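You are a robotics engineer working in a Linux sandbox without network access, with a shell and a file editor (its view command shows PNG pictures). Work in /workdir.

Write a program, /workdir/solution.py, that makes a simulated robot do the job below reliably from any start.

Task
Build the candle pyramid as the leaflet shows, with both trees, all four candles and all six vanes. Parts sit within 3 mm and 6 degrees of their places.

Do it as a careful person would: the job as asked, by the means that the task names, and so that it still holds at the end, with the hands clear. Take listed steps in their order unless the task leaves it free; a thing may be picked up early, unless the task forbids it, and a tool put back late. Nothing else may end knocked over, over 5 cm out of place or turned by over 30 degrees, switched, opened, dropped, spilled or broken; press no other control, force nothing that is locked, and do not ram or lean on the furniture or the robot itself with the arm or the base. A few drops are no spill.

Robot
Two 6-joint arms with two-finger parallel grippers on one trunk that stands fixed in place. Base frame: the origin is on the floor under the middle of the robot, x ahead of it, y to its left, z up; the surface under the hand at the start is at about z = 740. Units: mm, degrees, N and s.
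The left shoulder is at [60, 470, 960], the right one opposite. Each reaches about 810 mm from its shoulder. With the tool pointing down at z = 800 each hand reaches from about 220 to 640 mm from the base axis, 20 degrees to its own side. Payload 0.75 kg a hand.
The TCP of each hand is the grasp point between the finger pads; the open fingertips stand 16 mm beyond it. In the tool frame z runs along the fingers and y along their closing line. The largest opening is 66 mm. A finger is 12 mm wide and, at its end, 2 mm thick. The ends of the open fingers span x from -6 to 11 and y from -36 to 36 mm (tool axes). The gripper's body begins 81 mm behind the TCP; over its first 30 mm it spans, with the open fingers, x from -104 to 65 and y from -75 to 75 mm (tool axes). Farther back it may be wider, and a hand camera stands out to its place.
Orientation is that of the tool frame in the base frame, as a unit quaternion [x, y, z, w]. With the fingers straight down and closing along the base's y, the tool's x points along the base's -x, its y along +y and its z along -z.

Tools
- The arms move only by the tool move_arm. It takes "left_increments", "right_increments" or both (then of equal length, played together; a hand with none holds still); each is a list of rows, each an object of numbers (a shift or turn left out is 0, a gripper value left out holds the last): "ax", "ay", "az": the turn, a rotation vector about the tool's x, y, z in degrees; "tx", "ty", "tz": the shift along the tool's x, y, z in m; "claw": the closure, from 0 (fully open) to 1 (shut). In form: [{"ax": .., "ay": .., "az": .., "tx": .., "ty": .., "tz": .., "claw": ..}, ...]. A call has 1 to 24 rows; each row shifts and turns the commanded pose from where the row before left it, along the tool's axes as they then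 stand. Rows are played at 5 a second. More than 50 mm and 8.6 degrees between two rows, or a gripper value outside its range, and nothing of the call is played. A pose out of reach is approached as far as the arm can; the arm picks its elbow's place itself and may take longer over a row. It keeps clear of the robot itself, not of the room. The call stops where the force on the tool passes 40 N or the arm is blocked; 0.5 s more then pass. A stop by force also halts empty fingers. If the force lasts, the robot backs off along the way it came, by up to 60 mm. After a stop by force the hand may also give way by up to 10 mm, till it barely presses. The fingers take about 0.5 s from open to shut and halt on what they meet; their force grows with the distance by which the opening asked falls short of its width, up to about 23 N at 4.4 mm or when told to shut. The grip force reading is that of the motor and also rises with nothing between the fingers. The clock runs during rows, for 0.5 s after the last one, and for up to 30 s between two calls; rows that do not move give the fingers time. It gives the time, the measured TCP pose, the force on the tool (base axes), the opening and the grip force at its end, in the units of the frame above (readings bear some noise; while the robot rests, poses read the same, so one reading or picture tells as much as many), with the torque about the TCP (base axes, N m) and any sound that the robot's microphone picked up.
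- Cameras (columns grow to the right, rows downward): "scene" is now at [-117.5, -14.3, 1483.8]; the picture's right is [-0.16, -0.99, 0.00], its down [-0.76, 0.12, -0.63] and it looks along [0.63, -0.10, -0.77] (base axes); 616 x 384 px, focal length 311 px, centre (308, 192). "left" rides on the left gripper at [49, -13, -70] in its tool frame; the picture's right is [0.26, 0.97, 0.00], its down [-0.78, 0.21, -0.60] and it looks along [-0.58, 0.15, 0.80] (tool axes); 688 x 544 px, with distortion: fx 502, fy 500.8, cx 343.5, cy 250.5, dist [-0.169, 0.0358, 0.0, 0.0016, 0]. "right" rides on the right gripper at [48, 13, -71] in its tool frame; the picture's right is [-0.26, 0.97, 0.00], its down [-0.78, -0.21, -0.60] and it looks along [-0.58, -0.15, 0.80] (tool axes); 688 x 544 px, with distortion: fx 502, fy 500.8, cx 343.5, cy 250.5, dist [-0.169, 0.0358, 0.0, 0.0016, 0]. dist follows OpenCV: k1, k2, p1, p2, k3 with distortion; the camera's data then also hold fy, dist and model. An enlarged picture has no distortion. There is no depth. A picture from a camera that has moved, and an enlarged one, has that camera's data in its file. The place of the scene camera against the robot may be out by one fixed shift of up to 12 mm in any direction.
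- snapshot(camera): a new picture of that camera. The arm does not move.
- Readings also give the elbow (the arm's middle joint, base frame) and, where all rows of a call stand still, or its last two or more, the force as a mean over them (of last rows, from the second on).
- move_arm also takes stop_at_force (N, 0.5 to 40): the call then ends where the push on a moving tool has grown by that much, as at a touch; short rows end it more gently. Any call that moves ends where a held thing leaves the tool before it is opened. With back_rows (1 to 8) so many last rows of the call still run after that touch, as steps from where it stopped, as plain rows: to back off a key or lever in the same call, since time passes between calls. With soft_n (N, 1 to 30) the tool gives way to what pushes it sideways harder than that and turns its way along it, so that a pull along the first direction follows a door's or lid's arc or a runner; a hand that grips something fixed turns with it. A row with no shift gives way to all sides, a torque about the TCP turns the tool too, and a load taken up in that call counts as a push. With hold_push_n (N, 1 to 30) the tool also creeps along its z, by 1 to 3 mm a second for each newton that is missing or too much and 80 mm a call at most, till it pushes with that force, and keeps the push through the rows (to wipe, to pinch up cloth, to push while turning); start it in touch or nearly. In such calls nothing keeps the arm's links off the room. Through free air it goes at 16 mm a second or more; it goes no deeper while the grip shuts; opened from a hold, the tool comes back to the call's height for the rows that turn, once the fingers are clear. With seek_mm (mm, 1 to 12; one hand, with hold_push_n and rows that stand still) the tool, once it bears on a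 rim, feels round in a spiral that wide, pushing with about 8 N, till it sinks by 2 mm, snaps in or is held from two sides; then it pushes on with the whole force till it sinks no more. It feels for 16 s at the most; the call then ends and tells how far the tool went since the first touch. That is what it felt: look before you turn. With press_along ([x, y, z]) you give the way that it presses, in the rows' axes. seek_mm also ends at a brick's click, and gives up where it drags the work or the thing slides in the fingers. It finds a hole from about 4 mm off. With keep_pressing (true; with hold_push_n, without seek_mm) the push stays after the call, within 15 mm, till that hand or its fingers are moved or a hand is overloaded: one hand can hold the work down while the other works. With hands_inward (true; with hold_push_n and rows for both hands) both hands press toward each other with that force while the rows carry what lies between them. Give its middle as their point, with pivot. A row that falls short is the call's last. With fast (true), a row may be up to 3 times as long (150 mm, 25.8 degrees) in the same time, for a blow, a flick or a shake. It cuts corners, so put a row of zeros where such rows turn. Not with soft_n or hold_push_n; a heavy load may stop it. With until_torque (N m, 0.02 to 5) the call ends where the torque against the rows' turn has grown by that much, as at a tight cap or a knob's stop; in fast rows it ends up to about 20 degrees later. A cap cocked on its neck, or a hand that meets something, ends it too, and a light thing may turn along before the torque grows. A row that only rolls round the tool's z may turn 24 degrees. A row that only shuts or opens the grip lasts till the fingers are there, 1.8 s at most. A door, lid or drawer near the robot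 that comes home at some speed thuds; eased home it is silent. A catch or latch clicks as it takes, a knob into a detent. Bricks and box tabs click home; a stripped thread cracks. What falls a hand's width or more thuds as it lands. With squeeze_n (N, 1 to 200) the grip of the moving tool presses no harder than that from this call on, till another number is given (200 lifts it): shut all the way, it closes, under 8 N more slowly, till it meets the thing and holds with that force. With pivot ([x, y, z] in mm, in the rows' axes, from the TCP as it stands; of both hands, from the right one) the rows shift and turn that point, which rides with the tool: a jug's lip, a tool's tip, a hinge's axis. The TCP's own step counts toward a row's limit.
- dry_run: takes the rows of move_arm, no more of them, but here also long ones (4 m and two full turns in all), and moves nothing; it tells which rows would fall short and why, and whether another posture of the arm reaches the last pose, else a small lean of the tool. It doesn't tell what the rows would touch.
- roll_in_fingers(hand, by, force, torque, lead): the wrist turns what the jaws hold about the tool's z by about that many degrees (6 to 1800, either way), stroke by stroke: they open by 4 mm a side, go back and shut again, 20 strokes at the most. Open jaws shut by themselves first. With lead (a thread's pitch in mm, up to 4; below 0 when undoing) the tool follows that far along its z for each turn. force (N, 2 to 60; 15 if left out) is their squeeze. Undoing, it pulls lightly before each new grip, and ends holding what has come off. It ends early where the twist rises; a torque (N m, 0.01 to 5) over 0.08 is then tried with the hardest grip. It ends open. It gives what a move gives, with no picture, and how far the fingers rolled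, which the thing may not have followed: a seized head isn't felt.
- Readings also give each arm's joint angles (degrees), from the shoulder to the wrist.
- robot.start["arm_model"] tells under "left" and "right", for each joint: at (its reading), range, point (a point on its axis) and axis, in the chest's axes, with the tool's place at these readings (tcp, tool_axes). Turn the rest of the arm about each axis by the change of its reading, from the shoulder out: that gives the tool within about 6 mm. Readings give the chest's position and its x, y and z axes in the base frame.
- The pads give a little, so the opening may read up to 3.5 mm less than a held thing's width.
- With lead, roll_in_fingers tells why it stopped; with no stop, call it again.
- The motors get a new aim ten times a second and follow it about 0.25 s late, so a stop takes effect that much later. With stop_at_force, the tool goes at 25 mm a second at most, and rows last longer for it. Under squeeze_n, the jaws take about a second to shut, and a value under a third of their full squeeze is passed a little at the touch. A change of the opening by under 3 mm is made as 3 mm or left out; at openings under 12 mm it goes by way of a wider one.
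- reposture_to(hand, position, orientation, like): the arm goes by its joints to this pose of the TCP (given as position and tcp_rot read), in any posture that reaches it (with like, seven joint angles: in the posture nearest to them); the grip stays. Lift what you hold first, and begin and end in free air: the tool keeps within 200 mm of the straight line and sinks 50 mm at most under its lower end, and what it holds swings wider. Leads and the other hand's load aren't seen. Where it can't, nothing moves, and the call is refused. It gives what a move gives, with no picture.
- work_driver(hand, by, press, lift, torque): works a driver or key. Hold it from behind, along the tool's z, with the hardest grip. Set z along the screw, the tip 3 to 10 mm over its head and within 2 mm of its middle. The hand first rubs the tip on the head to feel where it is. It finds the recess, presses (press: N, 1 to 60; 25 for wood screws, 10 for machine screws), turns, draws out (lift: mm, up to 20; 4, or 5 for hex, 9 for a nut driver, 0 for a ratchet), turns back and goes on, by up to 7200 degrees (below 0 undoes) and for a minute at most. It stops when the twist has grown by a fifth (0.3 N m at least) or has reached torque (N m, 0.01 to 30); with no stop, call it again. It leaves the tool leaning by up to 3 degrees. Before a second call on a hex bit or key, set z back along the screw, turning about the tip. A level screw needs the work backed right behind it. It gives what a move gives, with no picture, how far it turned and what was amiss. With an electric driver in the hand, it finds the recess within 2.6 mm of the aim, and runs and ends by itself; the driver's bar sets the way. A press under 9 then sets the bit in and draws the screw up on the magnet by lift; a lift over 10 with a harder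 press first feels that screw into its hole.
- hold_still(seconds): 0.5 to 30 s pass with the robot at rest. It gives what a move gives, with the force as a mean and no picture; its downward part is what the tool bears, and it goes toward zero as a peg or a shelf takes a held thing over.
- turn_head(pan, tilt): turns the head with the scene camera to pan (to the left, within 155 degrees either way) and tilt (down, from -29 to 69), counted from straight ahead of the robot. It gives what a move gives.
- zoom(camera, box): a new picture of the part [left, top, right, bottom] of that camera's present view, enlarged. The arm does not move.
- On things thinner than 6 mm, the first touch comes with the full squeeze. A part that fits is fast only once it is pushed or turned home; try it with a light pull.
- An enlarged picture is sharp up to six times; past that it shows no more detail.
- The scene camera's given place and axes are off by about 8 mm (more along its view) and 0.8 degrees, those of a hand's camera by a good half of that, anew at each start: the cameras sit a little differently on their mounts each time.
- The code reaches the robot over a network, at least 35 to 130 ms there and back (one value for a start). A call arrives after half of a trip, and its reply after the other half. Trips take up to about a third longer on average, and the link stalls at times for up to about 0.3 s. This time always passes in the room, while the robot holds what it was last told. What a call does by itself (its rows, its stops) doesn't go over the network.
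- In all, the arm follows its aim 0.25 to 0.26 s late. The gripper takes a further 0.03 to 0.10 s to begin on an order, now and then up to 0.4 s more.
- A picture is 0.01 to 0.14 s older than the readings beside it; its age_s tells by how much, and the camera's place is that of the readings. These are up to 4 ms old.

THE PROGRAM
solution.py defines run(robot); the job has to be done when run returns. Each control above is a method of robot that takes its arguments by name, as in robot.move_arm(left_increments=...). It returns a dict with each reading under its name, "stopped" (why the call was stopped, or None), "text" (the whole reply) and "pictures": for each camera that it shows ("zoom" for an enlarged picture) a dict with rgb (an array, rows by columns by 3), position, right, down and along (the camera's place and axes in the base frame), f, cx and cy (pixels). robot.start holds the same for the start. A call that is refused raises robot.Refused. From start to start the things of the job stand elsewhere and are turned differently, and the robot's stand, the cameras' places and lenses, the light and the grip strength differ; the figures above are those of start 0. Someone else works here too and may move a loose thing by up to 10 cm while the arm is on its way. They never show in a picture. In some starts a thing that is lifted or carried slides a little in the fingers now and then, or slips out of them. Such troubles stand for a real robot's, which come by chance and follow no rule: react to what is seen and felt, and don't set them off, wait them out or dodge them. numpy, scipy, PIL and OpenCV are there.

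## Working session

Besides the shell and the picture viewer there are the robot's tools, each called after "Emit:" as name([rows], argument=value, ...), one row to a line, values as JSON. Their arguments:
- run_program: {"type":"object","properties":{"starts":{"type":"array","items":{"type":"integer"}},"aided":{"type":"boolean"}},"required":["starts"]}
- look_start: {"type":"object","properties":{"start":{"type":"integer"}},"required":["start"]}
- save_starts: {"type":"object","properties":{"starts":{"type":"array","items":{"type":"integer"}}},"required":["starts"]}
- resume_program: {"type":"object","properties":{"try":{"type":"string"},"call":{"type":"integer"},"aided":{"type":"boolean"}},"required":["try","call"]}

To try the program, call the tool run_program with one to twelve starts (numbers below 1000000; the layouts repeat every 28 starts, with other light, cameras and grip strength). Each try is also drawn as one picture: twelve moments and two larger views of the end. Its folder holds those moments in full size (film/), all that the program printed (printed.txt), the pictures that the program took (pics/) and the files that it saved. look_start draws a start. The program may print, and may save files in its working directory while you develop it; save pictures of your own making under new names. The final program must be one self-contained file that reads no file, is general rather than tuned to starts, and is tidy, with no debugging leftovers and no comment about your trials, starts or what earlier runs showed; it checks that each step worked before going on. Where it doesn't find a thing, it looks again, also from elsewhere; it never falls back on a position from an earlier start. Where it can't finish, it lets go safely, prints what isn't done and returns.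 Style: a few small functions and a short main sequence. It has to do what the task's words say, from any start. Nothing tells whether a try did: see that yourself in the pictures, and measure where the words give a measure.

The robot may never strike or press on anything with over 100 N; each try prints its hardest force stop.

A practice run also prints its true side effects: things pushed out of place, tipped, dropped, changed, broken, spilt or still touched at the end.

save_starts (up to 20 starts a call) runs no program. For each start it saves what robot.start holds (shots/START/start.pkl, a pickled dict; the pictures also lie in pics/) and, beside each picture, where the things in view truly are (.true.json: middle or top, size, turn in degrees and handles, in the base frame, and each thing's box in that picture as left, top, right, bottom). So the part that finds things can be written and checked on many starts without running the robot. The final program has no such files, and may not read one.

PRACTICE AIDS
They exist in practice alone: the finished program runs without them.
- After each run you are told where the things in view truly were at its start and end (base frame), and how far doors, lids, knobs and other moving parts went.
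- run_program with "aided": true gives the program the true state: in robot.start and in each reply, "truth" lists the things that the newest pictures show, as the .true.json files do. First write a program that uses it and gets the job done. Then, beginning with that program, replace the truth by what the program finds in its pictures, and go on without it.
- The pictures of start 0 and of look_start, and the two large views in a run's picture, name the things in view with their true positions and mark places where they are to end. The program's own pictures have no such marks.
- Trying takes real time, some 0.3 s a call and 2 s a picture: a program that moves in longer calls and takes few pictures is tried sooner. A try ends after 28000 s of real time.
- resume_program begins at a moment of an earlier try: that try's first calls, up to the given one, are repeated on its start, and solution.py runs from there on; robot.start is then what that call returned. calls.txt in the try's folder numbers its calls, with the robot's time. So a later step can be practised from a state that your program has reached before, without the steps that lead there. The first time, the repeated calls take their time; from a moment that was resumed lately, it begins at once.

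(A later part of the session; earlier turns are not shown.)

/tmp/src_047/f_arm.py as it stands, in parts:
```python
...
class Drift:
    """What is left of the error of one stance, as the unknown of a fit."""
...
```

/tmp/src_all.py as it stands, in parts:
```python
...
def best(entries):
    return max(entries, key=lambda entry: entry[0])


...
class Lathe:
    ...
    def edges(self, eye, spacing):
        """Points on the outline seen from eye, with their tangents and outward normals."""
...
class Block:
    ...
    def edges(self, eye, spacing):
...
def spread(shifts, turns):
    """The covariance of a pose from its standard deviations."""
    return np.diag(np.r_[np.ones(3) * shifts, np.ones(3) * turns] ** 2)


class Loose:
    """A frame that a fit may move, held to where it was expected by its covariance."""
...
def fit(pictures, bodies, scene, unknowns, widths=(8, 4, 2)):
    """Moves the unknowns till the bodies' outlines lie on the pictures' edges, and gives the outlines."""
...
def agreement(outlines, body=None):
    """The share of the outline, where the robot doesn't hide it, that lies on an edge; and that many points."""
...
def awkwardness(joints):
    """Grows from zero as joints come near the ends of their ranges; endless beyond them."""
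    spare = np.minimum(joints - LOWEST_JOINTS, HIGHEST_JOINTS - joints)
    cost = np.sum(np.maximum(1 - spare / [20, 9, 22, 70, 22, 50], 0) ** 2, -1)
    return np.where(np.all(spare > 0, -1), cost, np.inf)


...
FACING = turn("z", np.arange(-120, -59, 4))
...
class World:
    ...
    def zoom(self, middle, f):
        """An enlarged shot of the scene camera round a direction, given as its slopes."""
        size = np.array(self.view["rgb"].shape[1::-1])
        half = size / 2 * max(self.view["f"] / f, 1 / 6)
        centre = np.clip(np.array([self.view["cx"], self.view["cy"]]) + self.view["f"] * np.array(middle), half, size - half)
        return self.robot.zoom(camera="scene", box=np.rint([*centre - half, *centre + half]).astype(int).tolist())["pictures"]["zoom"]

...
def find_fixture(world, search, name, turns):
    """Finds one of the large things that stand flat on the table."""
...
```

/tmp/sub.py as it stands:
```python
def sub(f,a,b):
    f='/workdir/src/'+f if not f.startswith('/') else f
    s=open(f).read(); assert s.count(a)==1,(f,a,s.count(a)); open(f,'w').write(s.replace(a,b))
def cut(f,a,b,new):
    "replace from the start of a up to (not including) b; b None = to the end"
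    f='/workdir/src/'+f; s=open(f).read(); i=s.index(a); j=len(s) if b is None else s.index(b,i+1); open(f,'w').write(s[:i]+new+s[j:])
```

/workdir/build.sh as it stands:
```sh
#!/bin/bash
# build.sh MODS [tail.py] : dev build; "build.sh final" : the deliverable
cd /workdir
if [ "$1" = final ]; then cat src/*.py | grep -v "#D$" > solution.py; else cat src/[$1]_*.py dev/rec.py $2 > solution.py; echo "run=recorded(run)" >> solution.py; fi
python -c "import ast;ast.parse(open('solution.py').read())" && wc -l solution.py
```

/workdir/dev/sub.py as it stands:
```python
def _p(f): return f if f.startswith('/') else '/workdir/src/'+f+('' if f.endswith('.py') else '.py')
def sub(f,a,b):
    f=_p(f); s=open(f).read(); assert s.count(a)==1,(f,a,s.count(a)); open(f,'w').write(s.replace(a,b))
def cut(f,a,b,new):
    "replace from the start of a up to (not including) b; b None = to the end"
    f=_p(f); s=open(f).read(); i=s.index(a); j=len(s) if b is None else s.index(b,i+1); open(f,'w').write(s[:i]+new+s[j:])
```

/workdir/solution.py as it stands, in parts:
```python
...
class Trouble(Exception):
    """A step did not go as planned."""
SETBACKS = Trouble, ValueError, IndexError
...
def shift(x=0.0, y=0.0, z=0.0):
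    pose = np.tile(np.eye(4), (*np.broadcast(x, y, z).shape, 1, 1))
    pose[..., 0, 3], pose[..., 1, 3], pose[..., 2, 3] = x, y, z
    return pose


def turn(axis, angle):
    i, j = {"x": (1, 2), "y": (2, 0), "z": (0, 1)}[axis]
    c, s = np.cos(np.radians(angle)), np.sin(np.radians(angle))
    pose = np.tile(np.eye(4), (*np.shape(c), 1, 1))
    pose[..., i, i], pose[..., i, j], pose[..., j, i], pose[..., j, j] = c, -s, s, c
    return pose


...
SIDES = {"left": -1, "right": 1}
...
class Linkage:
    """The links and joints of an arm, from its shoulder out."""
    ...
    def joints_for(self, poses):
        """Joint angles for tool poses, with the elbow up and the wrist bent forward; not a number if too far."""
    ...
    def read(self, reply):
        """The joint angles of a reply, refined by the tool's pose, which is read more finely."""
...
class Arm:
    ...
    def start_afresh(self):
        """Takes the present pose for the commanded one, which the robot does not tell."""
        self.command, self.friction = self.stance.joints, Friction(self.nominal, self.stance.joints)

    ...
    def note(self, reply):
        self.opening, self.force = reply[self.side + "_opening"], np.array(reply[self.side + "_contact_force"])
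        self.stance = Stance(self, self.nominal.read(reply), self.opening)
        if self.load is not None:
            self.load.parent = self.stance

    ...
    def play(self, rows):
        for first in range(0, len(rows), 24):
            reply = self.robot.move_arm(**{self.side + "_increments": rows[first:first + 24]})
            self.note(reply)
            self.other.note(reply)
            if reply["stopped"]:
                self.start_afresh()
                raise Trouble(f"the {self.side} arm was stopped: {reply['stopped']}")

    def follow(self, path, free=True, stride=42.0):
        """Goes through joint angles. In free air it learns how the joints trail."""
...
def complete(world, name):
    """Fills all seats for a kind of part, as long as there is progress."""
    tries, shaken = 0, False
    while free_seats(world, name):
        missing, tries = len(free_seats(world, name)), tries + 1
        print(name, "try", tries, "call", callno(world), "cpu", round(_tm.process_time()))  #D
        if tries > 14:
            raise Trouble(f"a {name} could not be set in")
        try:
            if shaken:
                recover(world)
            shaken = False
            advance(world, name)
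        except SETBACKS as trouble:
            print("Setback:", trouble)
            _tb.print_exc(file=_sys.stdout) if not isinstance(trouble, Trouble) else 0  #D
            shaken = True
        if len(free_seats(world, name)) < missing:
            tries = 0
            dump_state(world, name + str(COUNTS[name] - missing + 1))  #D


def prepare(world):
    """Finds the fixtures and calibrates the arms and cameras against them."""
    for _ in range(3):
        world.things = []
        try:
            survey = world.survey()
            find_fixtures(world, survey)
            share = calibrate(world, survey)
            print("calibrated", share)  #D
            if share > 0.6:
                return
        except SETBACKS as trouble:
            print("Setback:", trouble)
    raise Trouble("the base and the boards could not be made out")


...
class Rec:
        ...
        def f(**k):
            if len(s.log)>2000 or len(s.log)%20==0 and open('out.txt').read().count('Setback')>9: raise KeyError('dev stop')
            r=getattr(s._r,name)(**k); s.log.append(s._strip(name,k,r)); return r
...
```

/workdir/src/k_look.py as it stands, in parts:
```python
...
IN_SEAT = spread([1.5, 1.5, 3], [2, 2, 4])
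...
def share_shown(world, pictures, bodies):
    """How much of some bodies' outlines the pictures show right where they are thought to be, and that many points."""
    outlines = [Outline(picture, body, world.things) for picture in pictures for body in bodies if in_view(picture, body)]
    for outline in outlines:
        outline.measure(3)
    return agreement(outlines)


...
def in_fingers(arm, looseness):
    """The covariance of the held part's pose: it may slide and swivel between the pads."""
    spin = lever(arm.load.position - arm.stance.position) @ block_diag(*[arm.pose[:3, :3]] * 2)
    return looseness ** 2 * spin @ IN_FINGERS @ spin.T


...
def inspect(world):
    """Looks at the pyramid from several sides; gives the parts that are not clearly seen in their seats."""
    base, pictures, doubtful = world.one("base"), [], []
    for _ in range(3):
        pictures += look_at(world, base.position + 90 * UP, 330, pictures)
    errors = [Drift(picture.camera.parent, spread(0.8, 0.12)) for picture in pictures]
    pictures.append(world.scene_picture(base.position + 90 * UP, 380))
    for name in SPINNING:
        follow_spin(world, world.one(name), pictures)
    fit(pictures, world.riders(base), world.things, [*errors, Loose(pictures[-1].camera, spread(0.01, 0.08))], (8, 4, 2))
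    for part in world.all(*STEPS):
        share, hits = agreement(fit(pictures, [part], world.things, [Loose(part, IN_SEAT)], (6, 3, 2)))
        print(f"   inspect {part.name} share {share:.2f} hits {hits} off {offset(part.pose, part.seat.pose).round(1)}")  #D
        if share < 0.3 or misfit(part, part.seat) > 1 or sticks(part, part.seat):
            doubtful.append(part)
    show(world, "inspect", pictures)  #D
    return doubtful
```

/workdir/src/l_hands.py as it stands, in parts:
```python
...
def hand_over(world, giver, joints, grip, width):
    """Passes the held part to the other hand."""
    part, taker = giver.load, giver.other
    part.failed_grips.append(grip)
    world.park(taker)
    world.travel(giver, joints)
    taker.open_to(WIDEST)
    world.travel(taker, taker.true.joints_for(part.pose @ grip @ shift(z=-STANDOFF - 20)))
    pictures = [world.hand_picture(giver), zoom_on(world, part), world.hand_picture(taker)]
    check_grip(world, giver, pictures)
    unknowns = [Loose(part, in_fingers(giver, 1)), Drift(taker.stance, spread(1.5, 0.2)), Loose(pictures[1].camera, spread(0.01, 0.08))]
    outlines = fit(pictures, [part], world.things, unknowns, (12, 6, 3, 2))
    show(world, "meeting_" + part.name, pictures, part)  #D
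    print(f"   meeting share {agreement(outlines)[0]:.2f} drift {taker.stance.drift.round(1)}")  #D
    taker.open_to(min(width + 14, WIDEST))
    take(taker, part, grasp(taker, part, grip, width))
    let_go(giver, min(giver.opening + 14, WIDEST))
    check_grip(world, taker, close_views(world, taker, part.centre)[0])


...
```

```bash
cd /workdir; ./build.sh final; python -m pyflakes solution.py 2>&1 | head; awk 'length>130' solution.py | wc -l; awk '{print length}' solution.py | sort -n | tail -3; grep -n "print(" solution.py; grep -n "open(" solution.py; cat > /tmp/unused.py <<'E'
import ast,collections,re
src=open('/workdir/solution.py').read(); t=ast.parse(src)
names=collections.Counter(re.findall(r'[A-Za-z_]\w*',src))
for n in ast.walk(t):
    if isinstance(n,(ast.FunctionDef,ast.ClassDef)) and names[n.name]<2 and not n.name.startswith('__'): print('unused def',n.name)
for n in t.body:
    if isinstance(n,ast.Assign):
        for x in ast.walk(n.targets[0]):
            if isinstance(x,ast.Name) and names[x.id]<2: print('unused const',x.id)
    if isinstance(n,(ast.Import,ast.ImportFrom)):
        for a in n.names:
            if names[(a.asname or a.name)]<2: print('unused import',a.name)
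import builtins
glob={x.id for n in t.body if isinstance(n,ast.Assign) for x in ast.walk(n.targets[0]) if isinstance(x,ast.Name)}|{n.name for n in t.body if isinstance(n,(ast.FunctionDef,ast.ClassDef))}|{(a.asname or a.name) for n in t.body if isinstance(n,(ast.Import,ast.ImportFrom)) for a in n.names}|set(dir(builtins))
def check(f):
    st={x.id for x in ast.walk(f) if isinstance(x,ast.Name) and isinstance(x.ctx,ast.Store)}
    args={a.arg for x in ast.walk(f) if isinstance(x,ast.arguments) for a in x.args+x.kwonlyargs+[y for y in (x.vararg,x.kwarg) if y]}
    inner={x.name for x in ast.walk(f) if isinstance(x,(ast.FunctionDef,ast.ExceptHandler)) and x.name}
    ld={x.id for x in ast.walk(f) if isinstance(x,ast.Name) and isinstance(x.ctx,ast.Load)}
    for v in (st|args)-ld-{'_','self'}: print('unused var',f.name,v)
    for v in ld-st-args-glob-inner: print('UNDEFINED',f.name,v)
for n in t.body:
    if isinstance(n,ast.FunctionDef): check(n)
    if isinstance(n,ast.ClassDef):
        for m in n.body:
            if isinstance(m,ast.FunctionDef): check(m)
at=collections.Counter(x.attr for x in ast.walk(t) if isinstance(x,ast.Attribute) and isinstance(x.ctx,ast.Load))
for a in {x.attr for x in ast.walk(t) if isinstance(x,ast.Attribute) and isinstance(x.ctx,ast.Store)}:
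    if not at[a]: print('unused attr',a)
L=sorted(((n.end_lineno-n.lineno+1,n.name) for n in ast.walk(t) if isinstance(n,ast.FunctionDef)),reverse=True)
print(len(L),L[:8])
E
python /tmp/unused.py
```

```text
2570 solution.py
python3.13: No module named pyflakes
4
134
134
136
2506:            print("Setback:", trouble)
2523:            print("Setback:", trouble)
2532:        print("Setback:", trouble)
2557:            print("Setback:", trouble)
2565:        print("The pyramid is built.")
2568:        print(f"Not finished: {trouble}. Still to be set in:",
unused def run
unused var poses score
unused var find_fixture world
unused var inspect hits
unused var hand_over outlines
unused attr force
unused attr solid
252 [(32, 'line_up'), (32, 'grip_families'), (27, 'edges'), (26, 'measure'), (23, 'fit'), (23, '__init__'), (20, 'station'), (20, 'insert')]
```

```bash
cd /workdir; grep -v "#D$" src/h_world.py; grep -v "#D$" src/g_route.py
```

```text
# ---------------------------------------------------------------- the world as the cameras see it

TABLE_COLOUR = np.array([68.0, 104.0, 95.0])
FLAT = spread([8, 8, 0.6], [0.15, 0.15, 3])
FACING = turn("z", np.arange(-120, -59, 4))
LANDMARKS = "base", "rack", "tray", "candle", "post", "shaft"


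def table_gain(rgb):
    """What a camera's colours must be multiplied by so that the table has its true colour, if it is in view."""
    pixels = rgb[::3, ::3].reshape(-1, 3).astype(float)
    light, red, blue = tones(pixels).T
    table = (light > 3.9) & (red < -0.2) & (red > -0.75) & (blue < 0.12) & (blue > -0.35)
    return TABLE_COLOUR / np.median(pixels[table], 0) if table.mean() > 0.06 else None


class World:
    """The robot and all that it knows of the things on the table."""

    def __init__(self, robot):
        self.robot, reply = robot, robot.turn_head(pan=0, tilt=50)
        self.arms = [Arm(robot, side, reply, self.shoot(side)) for side in SIDES]
        self.arms[0].other, self.arms[1].other = self.arms[::-1]
        self.view = self.shoot("scene")
        self.head = Frame(camera_pose(self.view))
        self.gains = {name: [] for name in ("scene", *SIDES)}
        self.trunk, self.things, self.top = Body("trunk", SHAPES["trunk"], np.eye(4)), [], None
        for arm in self.arms:
            arm.follow([arm.joints - [0, 10, 0, 0, 0, 0], arm.rest])

    def shoot(self, camera):
        return self.robot.snapshot(camera=camera)["pictures"][camera]

    def add(self, name, pose, parent=None):
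        self.things.append(Body(name, SHAPES[name], pose, parent))
        return self.things[-1]

    def forget(self, part):
        self.things = [thing for thing in self.things if not thing.rides_on(part)]

    def riders(self, body):
        return [thing for thing in self.things if thing.rides_on(body)]

    def all(self, *names):
        return [thing for thing in self.things if thing.name in names]

    def loose(self, *names):
        return [part for part in self.all(*names) if part.seat is None and all(part is not arm.load for arm in self.arms)]

    def holders(self):
        return [arm for arm in self.arms if arm.load is not None]

    def one(self, name):
        return self.all(name)[0]

    def fixed(self, *left_out):
        return [thing for thing in self.things if thing not in left_out] + [self.trunk]

    def obstacles(self, arm):
        return self.fixed(arm.load) + arm.other.stance.bodies

    def develop(self, name, shot, camera, wide=True):
        gain = table_gain(shot["rgb"]) if wide and len(self.gains[name]) < 9 else None
        self.gains[name] += [] if gain is None else [gain]
        return Picture(shot, camera, np.median(self.gains[name] or [np.ones(3)], 0),
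                       [body for arm in self.arms for body in (arm.stance.gripper if name == arm.side else arm.stance.bodies)])

    def hand_picture(self, arm):
        return self.develop(arm.side, self.shoot(arm.side), arm.stance.camera)

    def zoom(self, middle, f):
        """An enlarged shot of the scene camera round a direction, given as its slopes."""
        size = np.array(self.view["rgb"].shape[1::-1])
        half = size / 2 * max(self.view["f"] / f, 1 / 6)
        centre = np.clip(np.array([self.view["cx"], self.view["cy"]]) + self.view["f"] * np.array(middle), half, size - half)
        return self.robot.zoom(camera="scene", box=np.rint([*centre - half, *centre + half]).astype(int).tolist())["pictures"]["zoom"]

    def scene_picture(self, point, height):
        """A picture of the scene camera that shows so many mm round a point."""
        seen = carry(inverse(self.head.pose), point)
        shot = self.zoom(seen[:2] / seen[2], len(self.view["rgb"]) * np.linalg.norm(seen) / height)
        return self.develop("scene", shot, Frame(inverse(camera_pose(self.view)) @ camera_pose(shot), self.head), False)

    def survey(self):
        """A sharp picture of the whole table, put together from enlarged ones."""
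        def lens(f, cx, cy, **_):
            return np.array([[f, 0, cx - 0.5], [0, f, cy - 0.5], [0, 0, 1]])

        whole = dict(f=1100.0, cx=1090.0, cy=370.0, rgb=np.zeros((720, 2180, 3), np.uint8))
        tiles = [self.zoom((u, v), 1250) for u in (-0.7, -0.235, 0.235, 0.7) for v in (-0.16, 0.13)]
        for shot in [self.shoot("scene"), *tiles]:
            warp = lens(**shot) @ (inverse(camera_pose(shot)) @ camera_pose(self.view))[:3, :3] @ np.linalg.inv(lens(**whole))
            cv2.warpPerspective(shot["rgb"], warp, (2180, 720), whole["rgb"], cv2.INTER_LINEAR | cv2.WARP_INVERSE_MAP,
                                cv2.BORDER_TRANSPARENT)
        return self.develop("scene", whole, self.head)

    def travel(self, arm, joints, margin=25.0):
        if not np.isfinite(joints).all():
            raise Trouble(f"the {arm.side} arm cannot reach there")
        path = route(arm, arm.joints, joints, burden(arm), self.obstacles(arm), margin)
        arm.stance.drift = np.zeros(6)
        arm.follow(path, stride=42.0 if arm.load is None else 28.0)
        arm.check_load()

    def headroom(self, part):
        """How far a part has to be lifted to come clear of all else."""
        lifts = np.arange(LIFT, 130, 10)
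        return lifts[gaps(self.fixed(part), shift(z=lifts), body_balls(part, part.pose), 8).argmax()]

    def back_off(self, arm):
        """Draws a hand that is close to something straight up or, if it is empty and that gives more room, back."""
        steps = np.linspace(0, 45 if arm.load is None else self.headroom(arm.load), 6)
        ways = np.stack([shift(z=steps) @ arm.pose, arm.pose @ shift(z=-steps)])
        rooms = gaps(self.obstacles(arm), ways, burden(arm)) - 100 * np.isnan(arm.joints_at(ways)).any(-1)
        if rooms[0, 0] < 12:
            arm.line(ways[np.argmax(rooms.sum(1) + [90 * (arm.load is not None), 0]), -1], stride=5.0, free=False)

    def park(self, arm):
        if np.abs(arm.rest - arm.joints).max() > 6:
            self.travel(arm, arm.rest)


def table_top(picture):
    """The outline of the table."""
    table = np.uint8((picture.chances()[..., FLOOR] > 0.5) & (tones(picture.rgb)[..., 0] > 3.95))
    contours = cv2.findContours(cv2.morphologyEx(table, cv2.MORPH_OPEN, np.ones((7, 7))), cv2.RETR_EXTERNAL, cv2.CHAIN_APPROX_SIMPLE)
    contour = max(contours[0], key=cv2.contourArea)
    return ConvexHull(picture.on_level(cv2.convexHull(contour)[:, 0], TABLE)[:, :2]).equations


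def find_fixture(world, search, name, turns):
    """Finds one of the large things that stand flat on the table."""
    body = Body(name, SHAPES[name], np.eye(4))
    found = []
    for seed in search.seeds(body.solids[0].material, 45, 3):
        found += search.poses(body, turns, np.r_[seed[:2], TABLE], 150, 1)
    if not found:
        raise Trouble(f"the {name} is not in sight")
    return found


def set_down(world, picture, name, pose):
    body = world.add(name, pose)
    return agreement(fit([picture], [body], world.things, [Loose(body, FLAT)], (14, 8, 4, 2)))[0]


def find_fixtures(world, picture):
    """Finds the base, the leaflet and the two boards, with the parts that stand in the rack's holders."""
    world.top = table_top(picture)
    search = Search(picture, [], 3, world.top)
    for name, turns in (("base", turn("z", np.arange(0, 180, 4))), ("leaflet", FACING)):
        set_down(world, picture, name, best(find_fixture(world, search, name, turns))[1])
        search.explain(world.things[-1])
    boards = [(score, pose, name) for name in ("rack", "tray") for score, pose in find_fixture(world, search, name, FACING)]
    pairs = [(a, b) for a in boards for b in boards
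             if a[2] == "rack" and b[2] == "tray" and np.linalg.norm(a[1][:3, 3] - b[1][:3, 3]) > 240]
    if not pairs:
        raise Trouble("the boards are not in sight")
    for _, pose, name in max(pairs, key=lambda pair: pair[0][0] + pair[1][0]):
        set_down(world, picture, name, pose)
    rack, = world.all("rack")
    for name, holders in (("candle", CANDLE_HOLDERS), ("post", POST_HOLDERS), ("shaft", [SHAFT_HOLDER])):
        for at in holders:
            world.add(name, shift(*at, 8.0), rack).sure = True


def absorb_view(world, calibration):
    """Takes a picture with a hand whose place is still in doubt, and improves the arm's calibration with it."""
    arm, first, landmarks = calibration.arm, len(calibration.stances) < 3, world.all(*LANDMARKS)
    picture, stance = world.hand_picture(arm), arm.stance
    outlines = [Outline(picture, body, world.things) for body in landmarks if in_view(picture, body)]
    stance.camera.pose = nudged(stance.camera.pose, line_up(picture, outlines, *((75, 7) if first else (30, 2)))[0])
    loose = Loose(stance.camera, spread(15, 3))
    share, count = agreement(fit([picture], landmarks, world.things, [loose], (12, 8, 4, 2)))
    if share > 0.45 and count > 60:
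        calibration.add(stance, stance.camera.pose, np.r_[1.5, 1.5, 1.5, 0.25, 0.25, 0.25] + loose.doubt)
        return [picture]
    stance.update()
    return []


def look_around(world, calibration):
    """Looks at the base and the nearer board from many sides."""
    arm, (base,), pictures, used = calibration.arm, world.all("base"), [], [calibration.arm.joints]
    board = min(world.all("rack", "tray"), key=lambda body: np.linalg.norm(body.centre - arm.true.shoulder[:3, 3]))
    between = (base.centre + board.centre) / 2
    for point in [base.centre, between, base.centre, board.centre, between] * 3:
        choices = viewpoints(arm, point, 330, world.obstacles(arm), 70 if len(pictures) < 3 else 45)
        if len(choices) and len(pictures) < 9:
            novelty = np.linalg.norm((choices[:, None] - used) * [1, 1.5, 1.5, 1, 1, 0.5], axis=2).min(1)
            used.append(choices[np.argmax(novelty)])
            world.travel(arm, used[-1], 45)
            pictures += absorb_view(world, calibration)
    world.park(arm)
    if len(pictures) < 4:
        raise Trouble(f"the {arm.side} camera does not see the base")
    return pictures


def reconcile(world, calibrations, pictures):
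    """Fits both arms, the scene camera and the fixtures to all pictures, trusting the arms' model more and more."""
    drifts = []
    for calibration in calibrations:
        for stance, (camera, _) in calibration.stances.items():
            drifts.append(Drift(stance, None))
            drifts[-1].move(offset(camera @ inverse(stance.camera.local), stance.pose))
    unknowns = [*calibrations, *drifts, Loose(world.head, spread(12, 1)),
                *(Loose(body, FLAT) for body in world.all("base", "rack", "tray"))]
    for looseness, width in ((4, 18), (4, 10), (1.5, 6), (0.6, 4), (0.25, 3), (0.25, 2)):
        for drift in drifts:
            drift.covariance = spread(looseness, looseness / 5)
        outlines = fit(pictures, world.all(*LANDMARKS), world.things, unknowns, [width])
    return agreement(outlines)[0]


def calibrate(world, survey):
    """Learns where the hands and the cameras truly are."""
    calibrations = [Calibration(arm) for arm in world.arms]
    return reconcile(world, calibrations, [survey] + [p for each in calibrations for p in look_around(world, each)])


# ---------------------------------------------------------------- moving without touching

STANDOFF, LIFT, HOVER = 50.0, 35.0, 18.0


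def finger_balls():
    """Balls (x, y, z, radius) that fill a finger."""
    balls, z = [], 14.5
    while z > -70:
        left, right, inner, outer = (np.interp(z, FINGER[:, 0], column) for column in FINGER[:, 1:].T)
        radius = (outer - inner) / 2
        count = int((right - left - 2 * radius) / max(1.4 * radius, 3)) + 2
        balls += [(x, inner + radius, z, radius) for x in np.linspace(left + radius, right - radius, count)]
        z -= max(1.1 * radius, 3)
    return np.array(balls)


FINGER_BALLS = finger_balls()
PALM_BALLS = np.array([*((x, y, -86, 18) for x in (-8, 8) for y in np.linspace(-63, 63, 7)),
                       *((x, y, -83, 15) for x in (32, 52) for y in (-13, 13)),
                       (-12, 0, -110, 36), (0, 0, -150, 39), (0, 0, -195, 40), (-60, 0, -120, 31), (-90, 0, -114, 31)])
HAND_BALLS = np.vstack([FINGER_BALLS, FINGER_BALLS * [1, -1, 1, 1], PALM_BALLS])
SPREADING = np.outer(np.repeat([0.5, -0.5, 0], [len(FINGER_BALLS), len(FINGER_BALLS), len(PALM_BALLS)]), [0, 1, 0, 0])
FOREARM_BALLS = np.array([(0, 0, z, 44) for z in range(60, 281, 44)])


def hand_balls(opening):
    return HAND_BALLS + np.multiply.outer(opening, SPREADING)


def body_balls(body, pose):
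    """Small balls that cover a body at a pose."""
    axes = [np.linspace(a, b, int((b - a) / 7) + 2) for a, b in zip(body.corners.min(0) + 2, body.corners.max(0) - 2)]
    points = np.stack(np.meshgrid(*axes), -1).reshape(-1, 3)
    points = points[np.min([solid.distance(points) for solid in body.solids], 0) < 2]
    return np.c_[carry(pose, points), np.full(len(points), 2.5)]


def burden(arm, wider=0.0):
    """Balls that cover a hand and what it holds."""
    load = [] if arm.load is None else [body_balls(arm.load, arm.load.local)]
    return np.vstack([hand_balls(arm.opening + wider), *load])


def room_at(arm, joints, balls, obstacles, limit=15.0):
    """The free room round the balls of a hand and its forearm, for each set of joint angles."""
    poses = arm.true.links(joints)
    return np.minimum(gaps(obstacles, poses[-1], balls, limit), gaps(obstacles, poses[2], FOREARM_BALLS, limit))


def awkwardness(joints):
    """Grows from zero as joints come near the ends of their ranges; endless beyond them."""
    spare = np.minimum(joints - LOWEST_JOINTS, HIGHEST_JOINTS - joints)
    cost = np.sum(np.maximum(1 - spare / [20, 9, 22, 70, 22, 50], 0) ** 2, -1)
    return np.where(np.all(spare > 0, -1), cost, np.inf)


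def ways_round(start, goal):
    """Paths in joint angles: the straight one, then ever higher and more crooked ones."""
    yield [goal]
    rise, chance = np.array([0, -1.0, 0, 0, 0, 0]), np.random.default_rng(0)
    for lift in (5, 10, 17, 25, 35):
        yield [(start + goal) / 2 + lift * rise, goal]
        yield [start + lift * rise, goal]
        yield [goal + lift * rise, goal]
        yield [start + lift * rise, goal + lift * rise, goal]
    for wide in np.linspace(5, 30, 60):
        yield [*(q + 20 * rise + wide * chance.normal(size=6) * [0.5, 0.5, 0.7, 1, 1, 1] for q in (start, goal)), goal]


def direct_route(arm, start, goal, balls, obstacles, margin):
    """A path that keeps the margin from all obstacles, except as far as its ends are nearer to them; or none."""
    ends = room_at(arm, np.array([start, goal]), balls, obstacles, margin)
    for path in ways_round(start, goal):
        if len(path) > 1 and not np.isfinite(awkwardness(np.array(path[:-1]))).all():
            continue
        steps = np.vstack([np.linspace(a, b, int(np.abs(b - a) @ [10, 10, 8, 4, 4, 2] / 14) + 2)
                           for a, b in zip([start, *path], path)])
        tips = arm.true.tool(steps)[:, :3, 3]
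        needed = np.minimum(*(end - 2 + 0.3 * np.linalg.norm(tips - tip, axis=1) for end, tip in zip(ends, tips[[0, -1]])))
        needed = np.minimum(needed, margin - 0.1)
        if all(np.all(room_at(arm, steps[k::4], balls, obstacles, margin) >= needed[k::4]) for k in range(min(4, len(steps)))):
            return path
    return None


def way_out(arm, joints, balls, obstacles):
    """The roomiest way of short shifts that leads a hand out of a narrow place, in joint angles."""
    shifts = shift(*np.array(list(itertools.product((-14, 0, 14), repeat=3))).T)
    ways = [[joints]]
    for _ in range(9):
        ends = arm.true.joints_for(chain(shifts, arm.true.tool(np.array([way[-1] for way in ways]))))
        ways = [way + [end] for way, end in zip(ways * len(shifts), ends) if np.isfinite(awkwardness(end))] or ways
        ways = np.array(ways)[np.unique(np.array(ways)[:, -1].round(2), axis=0, return_index=True)[1]]
        rooms = room_at(arm, ways[:, 1:], balls, obstacles, 45)
        ways = [list(way) for way in ways[np.argsort(-2 * rooms.min(1) - rooms[:, -1])[:8]]]
        if rooms[:, -1].max() > 40:
            break
    return ways[0][1:]


def route(arm, start, goal, balls, obstacles, margin):
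    """A free path between two postures, by a way out of either if they are hemmed in."""
    path = direct_route(arm, start, goal, balls, obstacles, margin)
    if path is not None:
        return path
    out, back = (way_out(arm, end, balls, obstacles) for end in (start, goal))
    path = direct_route(arm, out[-1], back[-1], balls, obstacles, 0.7 * margin) if out and back else None
    if path is None:
        raise Trouble(f"there is no free way for the {arm.side} arm")
    return out + path + back[-2::-1] + [goal]


def viewpoints(arm, point, distance, obstacles, margin):
    """Joint angles with free room round them from which the hand's camera looks at a point."""
    cameras = chain(shift(*point), turn("z", np.arange(0, 360, 24)), turn("y", 180 - np.array([8, 22, 36, 50, 64])),
                    turn("z", np.arange(0, 360, 30)), turn("x", 4) @ shift(z=-distance))
    joints = arm.true.joints_for(cameras @ inverse(arm.mount))
    joints = joints[awkwardness(joints) < 0.25]
    return joints[room_at(arm, joints, hand_balls(WIDEST), obstacles, margin) >= margin] if len(joints) else joints
```

```bash
cd /workdir; grep -n "\.solid\b\|\.force\b" src/*.py | cut -c1-170; grep -n -B3 -A22 "def poses" src/d_vision.py | cut -c1-150; awk 'length>130{print FILENAME": "FNR": "$0}' solution.py; grep -n "^ *#" solution.py | grep -v -- "-----"
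```

```text
src/d_vision.py:114:        self.points, self.normals, self.solid = edges[clear, :3], normals[clear], solid[clear]
src/f_arm.py:100:        self.opening, self.force = reply[self.side + "_opening"], np.array(reply[self.side + "_contact_force"])
src/f_arm.py:181:            print(f"      feed aim {aim:.1f} miss {self.miss(goal, point).round(1)} F {self.force}")  #D
src/l_hands.py:36:    print(f"   loose lag {arm.miss(goal).round(1)} F {arm.force}")  #D
336-                found = best([found, self.match(body, found[1] @ middle @ turn(axis, way) @ inverse(middle), 5)])
337-        return found
338-
339:    def poses(self, body, turns, seed, reach, count):
340-        """The best poses that differ clearly, out of some turns of a body that rests near a seed."""
341-        tried = []
342-        for pose in turns:
343-            centre = carry(pose, body.middle)
344-            level = seed[2] + centre[2] - carry(pose, body.corners)[:, 2].min()
345-            there = self.picture.on_level(self.picture.project(seed), level)
346-            tried.append(self.match(body, shift(*(there - centre)) @ pose, reach))
347-        kept = []
348-        for score, pose in sorted(tried, key=lambda entry: -entry[0]):
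349-            if len(kept) < count and all(apart(body, pose, other) > 14 for _, other in kept):
350-                kept.append(self.match(body, self.match(body, pose, reach)[1], reach / 3))
351-        return kept
352-
353-
354-def cut_out(image, low, high):
355-    """A window of an image, with a slight doubt where it reaches beyond."""
356-    window = np.full((high - low)[::-1], -0.1, np.float32)
357-    a, b = np.clip([low, high], 0, image.shape[::-1])
358-    if (b > a).all():
359-        window[a[1] - low[1]:b[1] - low[1], a[0] - low[0]:b[0] - low[0]] = image[a[1]:b[1], a[0]:b[0]]
360-    return window
361-
solution.py: 1301:         return self.robot.zoom(camera="scene", box=np.rint([*centre - half, *centre + half]).astype(int).tolist())["pictures"]["zoom"]
solution.py: 1351:     contours = cv2.findContours(cv2.morphologyEx(table, cv2.MORPH_OPEN, np.ones((7, 7))), cv2.RETR_EXTERNAL, cv2.CHAIN_APPROX_SIMPLE)
solution.py: 1900:         cost = awkwardness(joints) + np.abs(joints - arm.joints).mean(1) / 60 + np.linalg.norm(point - arm.true.shoulder[:3, 3]) / 150
solution.py: 2297:     unknowns = [Loose(part, in_fingers(giver, 1)), Drift(taker.stance, spread(1.5, 0.2)), Loose(pictures[1].camera, spread(0.01, 0.08))]
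326:# For each material: its mean tone, the spread of that, and how its two colour ratios change with brightness.
352:# Sections through a finger: the tool's z, the span along x, and the span outward from the grip.
416:# The leaflet's steps: the part, what carries it, its seats on that, and how deep it sinks into them.
1450:# For each part: its telling material, the size of that patch, and the least area in mm2 that it must explain.
1453:# Turns of a part that change its silhouette only a little.
1637:        # Grips by the edges of its shank twist a vane, which does harm where a stand or the other hand holds it.
```

```bash
cd /workdir; sed -n 96,122p src/d_vision.py; grep -n "find_fixture(" src/*.py | cut -c1-120
```

```text
        self.spacing = max(3.5 / picture.scale(body.centre), 12 * body.radius / most)
        edges = [solid.edges(carry(inverse(pose), eye), self.spacing) for solid in body.solids]
        solid = np.repeat(np.arange(len(edges)), [len(e) for e in edges])
        edges = np.vstack(edges)
        points = carry(pose, edges[:, :3])
        pixels = picture.project(points)
        shown = picture.shows(pixels) & ((points - eye) @ picture.camera.pose[:3, 2] > 15)
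        edges, solid, points, pixels = edges[shown], solid[shown], points[shown], pixels[shown]
        along = unit(picture.project(points + 0.01 * edges[:, 3:6] @ pose[:3, :3].T) - pixels)
        outward = picture.project(points + 0.01 * edges[:, 6:] @ pose[:3, :3].T) - pixels
        normals = along[:, ::-1] * [1, -1]
        normals *= np.where(np.sum(normals * outward, 1) < 0, -1, 1)[:, None]
        bodies = [body] + [other for other in scene + picture.grippers if other is not body]
        probes = np.vstack([pixels - 0.7 * normals, pixels + 2.0 * normals])
        depth, material, number = (a.reshape(2, -1) for a in cast(bodies, eye, picture.rays(probes)))
        slack = 1.0 + 8.0 / picture.scale(body.centre)
        clear = (number[0] == solid) & (depth[1] > np.linalg.norm(points - eye, axis=1) - slack)
        clear &= material[0] != material[1]
        self.points, self.normals, self.solid = edges[clear, :3], normals[clear], solid[clear]
        self.inner, self.outer = material[0][clear], material[1][clear]

    def pixels(self):
        return self.picture.project(carry(self.body.pose, self.points))

    def measure(self, width):
        """Looks across the outline, within width pixels, for the step from the body's colour to another."""
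        pixels, count = self.pixels(), len(self.points)
src/h_world.py:133:def find_fixture(world, search, name, turns):
src/h_world.py:154:        set_down(world, picture, name, best(find_fixture(world, search, name, turns))[1])
src/h_world.py:156:    boards = [(score, pose, name) for name in ("rack", "tray") for score, pose in find_fixture(world,
```

```bash
cd /workdir/dev; grep -n "\.solid\b" *.py | head -3; cat > /tmp/e.py <<'E'
exec(open('sub.py').read())
sub('d_vision','self.points, self.normals, self.solid = edges[clear, :3], normals[clear], solid[clear]','self.points, self.normals = edges[clear, :3], normals[clear]')
sub('d_vision','for score, pose in sorted(tried, key=lambda entry: -entry[0]):','for _, pose in sorted(tried, key=lambda entry: -entry[0]):')
sub('f_arm','''        self.opening, self.force = reply[self.side + "_opening"], np.array(reply[self.side + "_contact_force"])
''','''        self.opening = reply[self.side + "_opening"]
        self.force = np.array(reply[self.side + "_contact_force"])  #D
''')
sub('h_world','def find_fixture(world, search, name, turns):','def find_fixture(search, name, turns):')
sub('h_world','best(find_fixture(world, search, name, turns))','best(find_fixture(search, name, turns))')
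sub('h_world','in find_fixture(world, search, name, FACING)','in find_fixture(search, name, FACING)')
sub('h_world','''        return self.robot.zoom(camera="scene", box=np.rint([*centre - half, *centre + half]).astype(int).tolist())["pictures"]["zoom"]
''','''        box = np.rint([*centre - half, *centre + half]).astype(int).tolist()
        return self.robot.zoom(camera="scene", box=box)["pictures"]["zoom"]
''')
sub('h_world','''    contours = cv2.findContours(cv2.morphologyEx(table, cv2.MORPH_OPEN, np.ones((7, 7))), cv2.RETR_EXTERNAL, cv2.CHAIN_APPROX_SIMPLE)
    contour = max(contours[0], key=cv2.contourArea)
''','''    table = cv2.morphologyEx(table, cv2.MORPH_OPEN, np.ones((7, 7)))
    contour = max(cv2.findContours(table, cv2.RETR_EXTERNAL, cv2.CHAIN_APPROX_SIMPLE)[0], key=cv2.contourArea)
''')
sub('k_look','''        cost = awkwardness(joints) + np.abs(joints - arm.joints).mean(1) / 60 + np.linalg.norm(point - arm.true.shoulder[:3, 3]) / 150
''','''        cost = awkwardness(joints) + np.abs(joints - arm.joints).mean(1) / 60
        cost += np.linalg.norm(point - arm.true.shoulder[:3, 3]) / 150
''')
sub('k_look','''        share, hits = agreement(fit(pictures, [part], world.things, [Loose(part, IN_SEAT)], (6, 3, 2)))
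        print(f"   inspect {part.name} share {share:.2f} hits {hits} off''','''        share = agreement(fit(pictures, [part], world.things, [Loose(part, IN_SEAT)], (6, 3, 2)))[0]
        print(f"   inspect {part.name} share {share:.2f} off''')
sub('l_hands','''    unknowns = [Loose(part, in_fingers(giver, 1)), Drift(taker.stance, spread(1.5, 0.2)), Loose(pictures[1].camera, spread(0.01, 0.08))]
    outlines = fit(pictures, [part], world.things, unknowns, (12, 6, 3, 2))
''','''    errors = [Drift(taker.stance, spread(1.5, 0.2)), Loose(pictures[1].camera, spread(0.01, 0.08))]
    fit(pictures, [part], world.things, [Loose(part, in_fingers(giver, 1)), *errors], (12, 6, 3, 2))
''')
sub('l_hands','''    print(f"   meeting share {agreement(outlines)[0]:.2f} drift {taker.stance.drift.round(1)}")  #D''','''    print(f"   meeting share {share_shown(world, pictures, [part])[0]:.2f} drift {taker.stance.drift.round(1)}")  #D''')
E
python /tmp/e.py; cd ..; ./build.sh final; python /tmp/unused.py; sed -n 1,70p src/f_arm.py | grep -v "#D$"; cat src/e_kin.py
```

```text
dv.py:42:            for k in np.unique(o.solid):
dv.py:43:                e=solids[k].edges(eye,0.25); m=o.solid==k
2572 solution.py
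unused def run
252 [(32, 'line_up'), (32, 'grip_families'), (27, 'edges'), (26, 'measure'), (23, 'fit'), (23, '__init__'), (20, 'turn_to'), (20, 'station')]


# ---------------------------------------------------------------- arms

WIDEST, GIVE = 66.0, 4.5
FINGERTIP = np.array([3.5, 0.0, 16.0])


def gripper_bodies(opening, parent=None):
    return [Body("palm", SHAPES["palm"], np.eye(4), parent),
            Body("finger", SHAPES["left finger"], shift(y=opening / 2), parent),
            Body("finger", SHAPES["right finger"], shift(y=-opening / 2), parent)]


class Stance(Frame):
    """A hand as it stood at one reading, with its camera and its gripper."""

    def __init__(self, arm, joints, opening):
        super().__init__(np.eye(4))
        self.arm, self.joints, self.drift = arm, joints, arm.stance.drift if arm.stance else np.zeros(6)
        self.camera = Frame(arm.mount, self)
        self.gripper = gripper_bodies(opening, self)
        poses = arm.true.links(joints + arm.errors)
        self.bodies = self.gripper + [Body("link", SHAPES["upper arm"], poses[1]), Body("link", SHAPES["forearm"], poses[2])]
        self.update()

    def update(self):
        self.local = nudged(self.arm.true.tool(self.joints + self.arm.errors), self.drift)
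        self.camera.local = self.arm.mount


class Friction:
    """Learns how far each joint trails its command.

    The lag is a sum of an unknown offset of the commanded pose, a sag under the arm's weight, half of
    the friction's band against the way that the joint moves, and a rest that changes with the posture.
    After a great surprise the offset is learnt anew, as the robot shifts a command that it cannot reach.
    """
    NOISE = np.array([0.06, 0.09, 0.16, 0.17, 0.15, 0.18])

    def __init__(self, linkage, joints):
        self.linkage, self.anchor = linkage, linkage.tool(joints)[:3, 3]
        self.state = np.r_[np.zeros(6), np.ones(7), np.zeros(6)]
        self.doubt = np.diag(np.r_[3, 3, 10, 1, 1, 0.4, 0.1, np.full(6, 0.15), self.NOISE / 2] ** 2)

    def terms(self, q, ways):
        poses = self.linkage.links(q)
        masses = [poses[2][:3, 3], poses[3][:3, 3], carry(poses[6], [-15, 0, -110]), poses[6][:3, 3]]
        elbow, wrist, hand, tool = (self.linkage.jacobian(q, point) for point in masses)
        weight = elbow[2] * [0, 0.033, 0, 0, 0, 0] + wrist[2] * [0, 0.116, 0.116, 0, 0, 0] + 0.163 * hand[2]
        band = np.abs(weight) * [0, 0.3, 0.15, 0, 0, 0] + [0.14, 0.05, 0.18, 0.16, 0.2, 0.15]
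        return np.c_[np.linalg.solve(tool, lever(masses[3] - self.anchor)), weight * [0, 0.48, 0.26, 1.74, 1.14, 0],
                     np.diag(ways * band), np.eye(6)]

    def lag(self, q, ways):
        return self.terms(q, ways) @ self.state

    def learn(self, q, ways, lag, travel):
        fading = np.exp(-0.03 - travel / 20)
        self.state[-6:] *= fading
        self.doubt[-6:] *= fading
        self.doubt[:, -6:] *= fading
        self.doubt[-6:, -6:] += np.diag((1 - fading ** 2) * (0.7 * self.NOISE) ** 2)
        worst = np.max(np.abs(ways * (lag - self.lag(q, ways))) / self.NOISE)
        self.doubt[:6, :6] += np.clip((worst / 6) ** 2 - 1, 0, 25) * spread(2, 0.5)
        for k, terms, seen, noise, way in zip(range(-6, 0), self.terms(q, ways), lag, self.NOISE, ways):
            surprise = abs(way) * (seen - terms @ self.state)
            self.doubt[k, k] += max(surprise ** 2 / 4 - terms @ self.doubt @ terms - noise ** 2, 0)
            gain = abs(way) * self.doubt @ terms / (terms @ self.doubt @ terms + noise ** 2)


# ---------------------------------------------------------------- arm geometry

SIDES = {"left": -1, "right": 1}
UPPER_ARM, CRANK, FOREARM, HAND = np.hypot(60, 300), np.degrees(np.arctan2(60, 300)), 300.0, 200.0
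LOWEST_JOINTS = np.array([-170.0, -100, 17, -170, 9, -170])
HIGHEST_JOINTS = np.array([170.0, 68.5, 150, 170, 122, 170])


class Linkage:
    """The links and joints of an arm, from its shoulder out."""

    def __init__(self, side):
        self.side, self.shoulder = side, shift(60, -470 * SIDES[side], 960)

    def links(self, q):
        """The pose after each joint, and last that of the tool."""
        s, q = SIDES[self.side], np.moveaxis(q, -1, 0)
        steps = [self.shoulder @ turn("z", s * q[0]), turn("y", q[1]), shift(60, 0, 300) @ turn("y", q[2]),
                 shift(z=FOREARM) @ turn("z", s * q[3]), turn("y", q[4]), turn("z", s * q[5]), shift(z=HAND)]
        return list(itertools.accumulate(steps, np.matmul))

    def tool(self, q):
        return self.links(q)[-1]

    def jacobian(self, q, point):
        """The nudge of a frame at a point of the hand for one degree of each joint."""
        poses = self.links(q)[:6]
        axes = np.array([p[:3, 1] if k in (1, 2, 4) else SIDES[self.side] * p[:3, 2] for k, p in enumerate(poses)])
        return np.c_[np.radians(np.cross(axes, [point - p[:3, 3] for p in poses])), axes].T

    def joints_for(self, poses):
        """Joint angles for tool poses, with the elbow up and the wrist bent forward; not a number if too far."""
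        s, poses = SIDES[self.side], inverse(self.shoulder) @ poses
        x, y, z = np.moveaxis(poses[..., :3, 3] - HAND * poses[..., :3, 2], -1, 0)
        waist, out = np.arctan2(y, x), np.hypot(x, y)
        with np.errstate(invalid="ignore"):
            elbow = np.arccos((out ** 2 + z ** 2 - UPPER_ARM ** 2 - FOREARM ** 2) / (2 * UPPER_ARM * FOREARM))
        lean = np.arctan2(out, z) - np.arctan2(FOREARM * np.sin(elbow), UPPER_ARM + FOREARM * np.cos(elbow))
        cw, sw, cf, sf = np.cos(waist), np.sin(waist), np.cos(lean + elbow), np.sin(lean + elbow)
        forearm = np.array([[cw * cf, sw * cf, -sf], [-sw, cw, 0 * cw], [cw * sf, sw * sf, cf]])
        wrist = np.moveaxis(forearm, (0, 1), (-2, -1)) @ poses[..., :3, :3]
        q = [s * waist, lean, elbow, s * np.arctan2(wrist[..., 1, 2], wrist[..., 0, 2]),
             np.arccos(np.clip(wrist[..., 2, 2], -1, 1)), s * np.arctan2(wrist[..., 2, 1], -wrist[..., 2, 0])]
        return np.degrees(np.stack(q, -1)) + [0, -CRANK, CRANK, 0, 0, 0]

    def read(self, reply):
        """The joint angles of a reply, refined by the tool's pose, which is read more finely."""
        q, pose = np.delete(reply[self.side + "_joint angles"], 2), shift(*reply[self.side + "_position"])
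        pose[:3, :3] = Rotation.from_quat(reply[self.side + "_tcp_rot"]).as_matrix()
        trust = np.array([0.3, 0.3, 0.3, 0.8, 0.8, 0.8])
        slopes = np.vstack([trust[:, None] * self.jacobian(q, pose[:3, 3]), np.eye(6)])
        return q + np.linalg.lstsq(slopes, np.r_[trust * offset(pose, self.tool(q)), np.zeros(6)], rcond=None)[0]
```

```bash
cd /workdir; grep -n "Refused" solution.py; grep -l "Refused\|Traceback" runs/04[0-7]_*/out.txt | head; grep -h "Error" runs/0[34]*/out.txt | sort | uniq -c | sort -rn | head; cat dev/ends.py; ls runs/047_start162; cat runs/047_start162/printed.txt | head
```

```text
runs/043_start152/out.txt
runs/044_start155/out.txt
runs/045_start152/out.txt
runs/046_start152/out.txt
      6 KeyError: 'enough'
      6 KeyError: 'dev stop'
      6     if name=='vane' and len(r)<=n0-cfg['more']: raise KeyError('enough')
      6     if len(s.log)>2000 or len(s.log)%20==0 and open('out.txt').read().count('Setback')>9: raise KeyError('dev stop')
      1 ValueError: cannot convert float NaN to integer
"ends.py RUN : first and last frames of each try"
import sys,glob
from PIL import Image,ImageDraw
ds=sorted(glob.glob(f'/workdir/runs/{sys.argv[1]}*'))
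tiles=[]
for d in ds:
    fs=sorted(glob.glob(d+'/film/*.png')); a,b=Image.open(fs[1]),Image.open(fs[-1]); w,h=a.size
    box=(int(w*.14),int(h*.2),int(w*.86),int(h*.74))
    t=Image.new('RGB',(640,152))
    for k,i in enumerate((a,b)): t.paste(i.crop(box).resize((319,150),Image.LANCZOS),(320*k,0))
    ImageDraw.Draw(t).text((3,3),d.split('_')[-1],fill=(255,0,0)); tiles.append(t)
M=Image.new('RGB',(3*646,152*((len(tiles)+2)//3)))
for k,t in enumerate(tiles): M.paste(t,(646*(k%3),152*(k//3)))
M.save('/workdir/pics/a.png'); print(a.size,M.size)
calls.txt
film
film.png
log.pkl
out.txt
ov
pics
printed.txt
solution.py
state_beam1.pkl
state_calibrated.pkl
state_candle1.pkl
state_candle2.pkl
state_candle3.pkl
state_candle4.pkl
state_hub1.pkl
state_post1.pkl
state_post2.pkl
state_shaft1.pkl
state_tree1.pkl
state_tree2.pkl
state_turntable1.pkl
state_vane1.pkl
state_vane2.pkl
state_vane3.pkl
state_vane4.pkl
state_vane5.pkl
state_vane6.pkl
Setback: the vane does not seem to sit in its place
The pyramid is built.
calls 1343 cpu 511 MB 381
```

```bash
cd /workdir/dev; cat > /tmp/e.py <<'E'
exec(open('sub.py').read())
sub('f_arm','''            reply = self.robot.move_arm(**{self.side + "_increments": rows[first:first + 24]})
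            self.note(reply)
''','''            try:
                reply = self.robot.move_arm(**{self.side + "_increments": rows[first:first + 24]})
            except self.robot.Refused as refusal:
                self.start_afresh()
                raise Trouble(f"the {self.side} arm refused to move: {refusal}") from refusal
            self.note(reply)
''')
sub('h_world','''        for arm in self.arms:
            arm.follow([arm.joints - [0, 10, 0, 0, 0, 0], arm.rest])
''','')
sub('m_main','''    """Finds the fixtures and calibrates the arms and cameras against them."""
    for _ in range(3):
        world.things = []
        try:
''','''    """Lifts the arms out of the view, finds the fixtures and calibrates the arms and cameras against them."""
    for _ in range(3):
        world.things = []
        try:
            for arm in world.arms:
                arm.follow([arm.joints - [0, 10, 0, 0, 0, 0], arm.rest])
''')
sub('m_main','''    except SETBACKS as trouble:
        seated =''','''    except (*SETBACKS, robot.Refused) as trouble:
        seated =''')
E
python /tmp/e.py; cd ..; ./build.sh final; python /tmp/unused.py; rm -rf /tmp/src_050; cp -r src /tmp/src_050; cp solution.py /tmp/final_050.py; tail -62 solution.py | head -20; cd dev; python - <<'E'
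import importlib.util,numpy as np
s=importlib.util.spec_from_file_location('s','/workdir/solution.py'); m=importlib.util.module_from_spec(s); s.loader.exec_module(m)
for side in m.SIDES: print(m.Linkage(side).joints_for(m.shift(280,-540*m.SIDES[side],1100)@m.turn('y',180)))
E
rm -rf /workdir/__pycache__; df -h /workdir | tail -1
```

```text
2576 solution.py
unused def run
252 [(32, 'line_up'), (32, 'grip_families'), (27, 'edges'), (26, 'measure'), (23, 'fit'), (23, '__init__'), (20, 'turn_to'), (20, 'station')]

def prepare(world):
    """Lifts the arms out of the view, finds the fixtures and calibrates the arms and cameras against them."""
    for _ in range(3):
        world.things = []
        try:
            for arm in world.arms:
                arm.follow([arm.joints - [0, 10, 0, 0, 0, 0], arm.rest])
            survey = world.survey()
            find_fixtures(world, survey)
            share = calibrate(world, survey)
            if share > 0.6:
                return
        except SETBACKS as trouble:
            print("Setback:", trouble)
    raise Trouble("the base and the boards could not be made out")


def look_again(world, part):
    """Takes a second, close look at a seated part that is in doubt."""
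[-1.76501242e+01 -2.38204203e+01  1.05903140e+02  2.14796641e-15
  9.79172803e+01 -1.76501242e+01]
[-1.76501242e+01 -2.38204203e+01  1.05903140e+02  2.14796641e-15
  9.79172803e+01 -1.76501242e+01]
/dev/vda        252G   31G   51G  38% /
```

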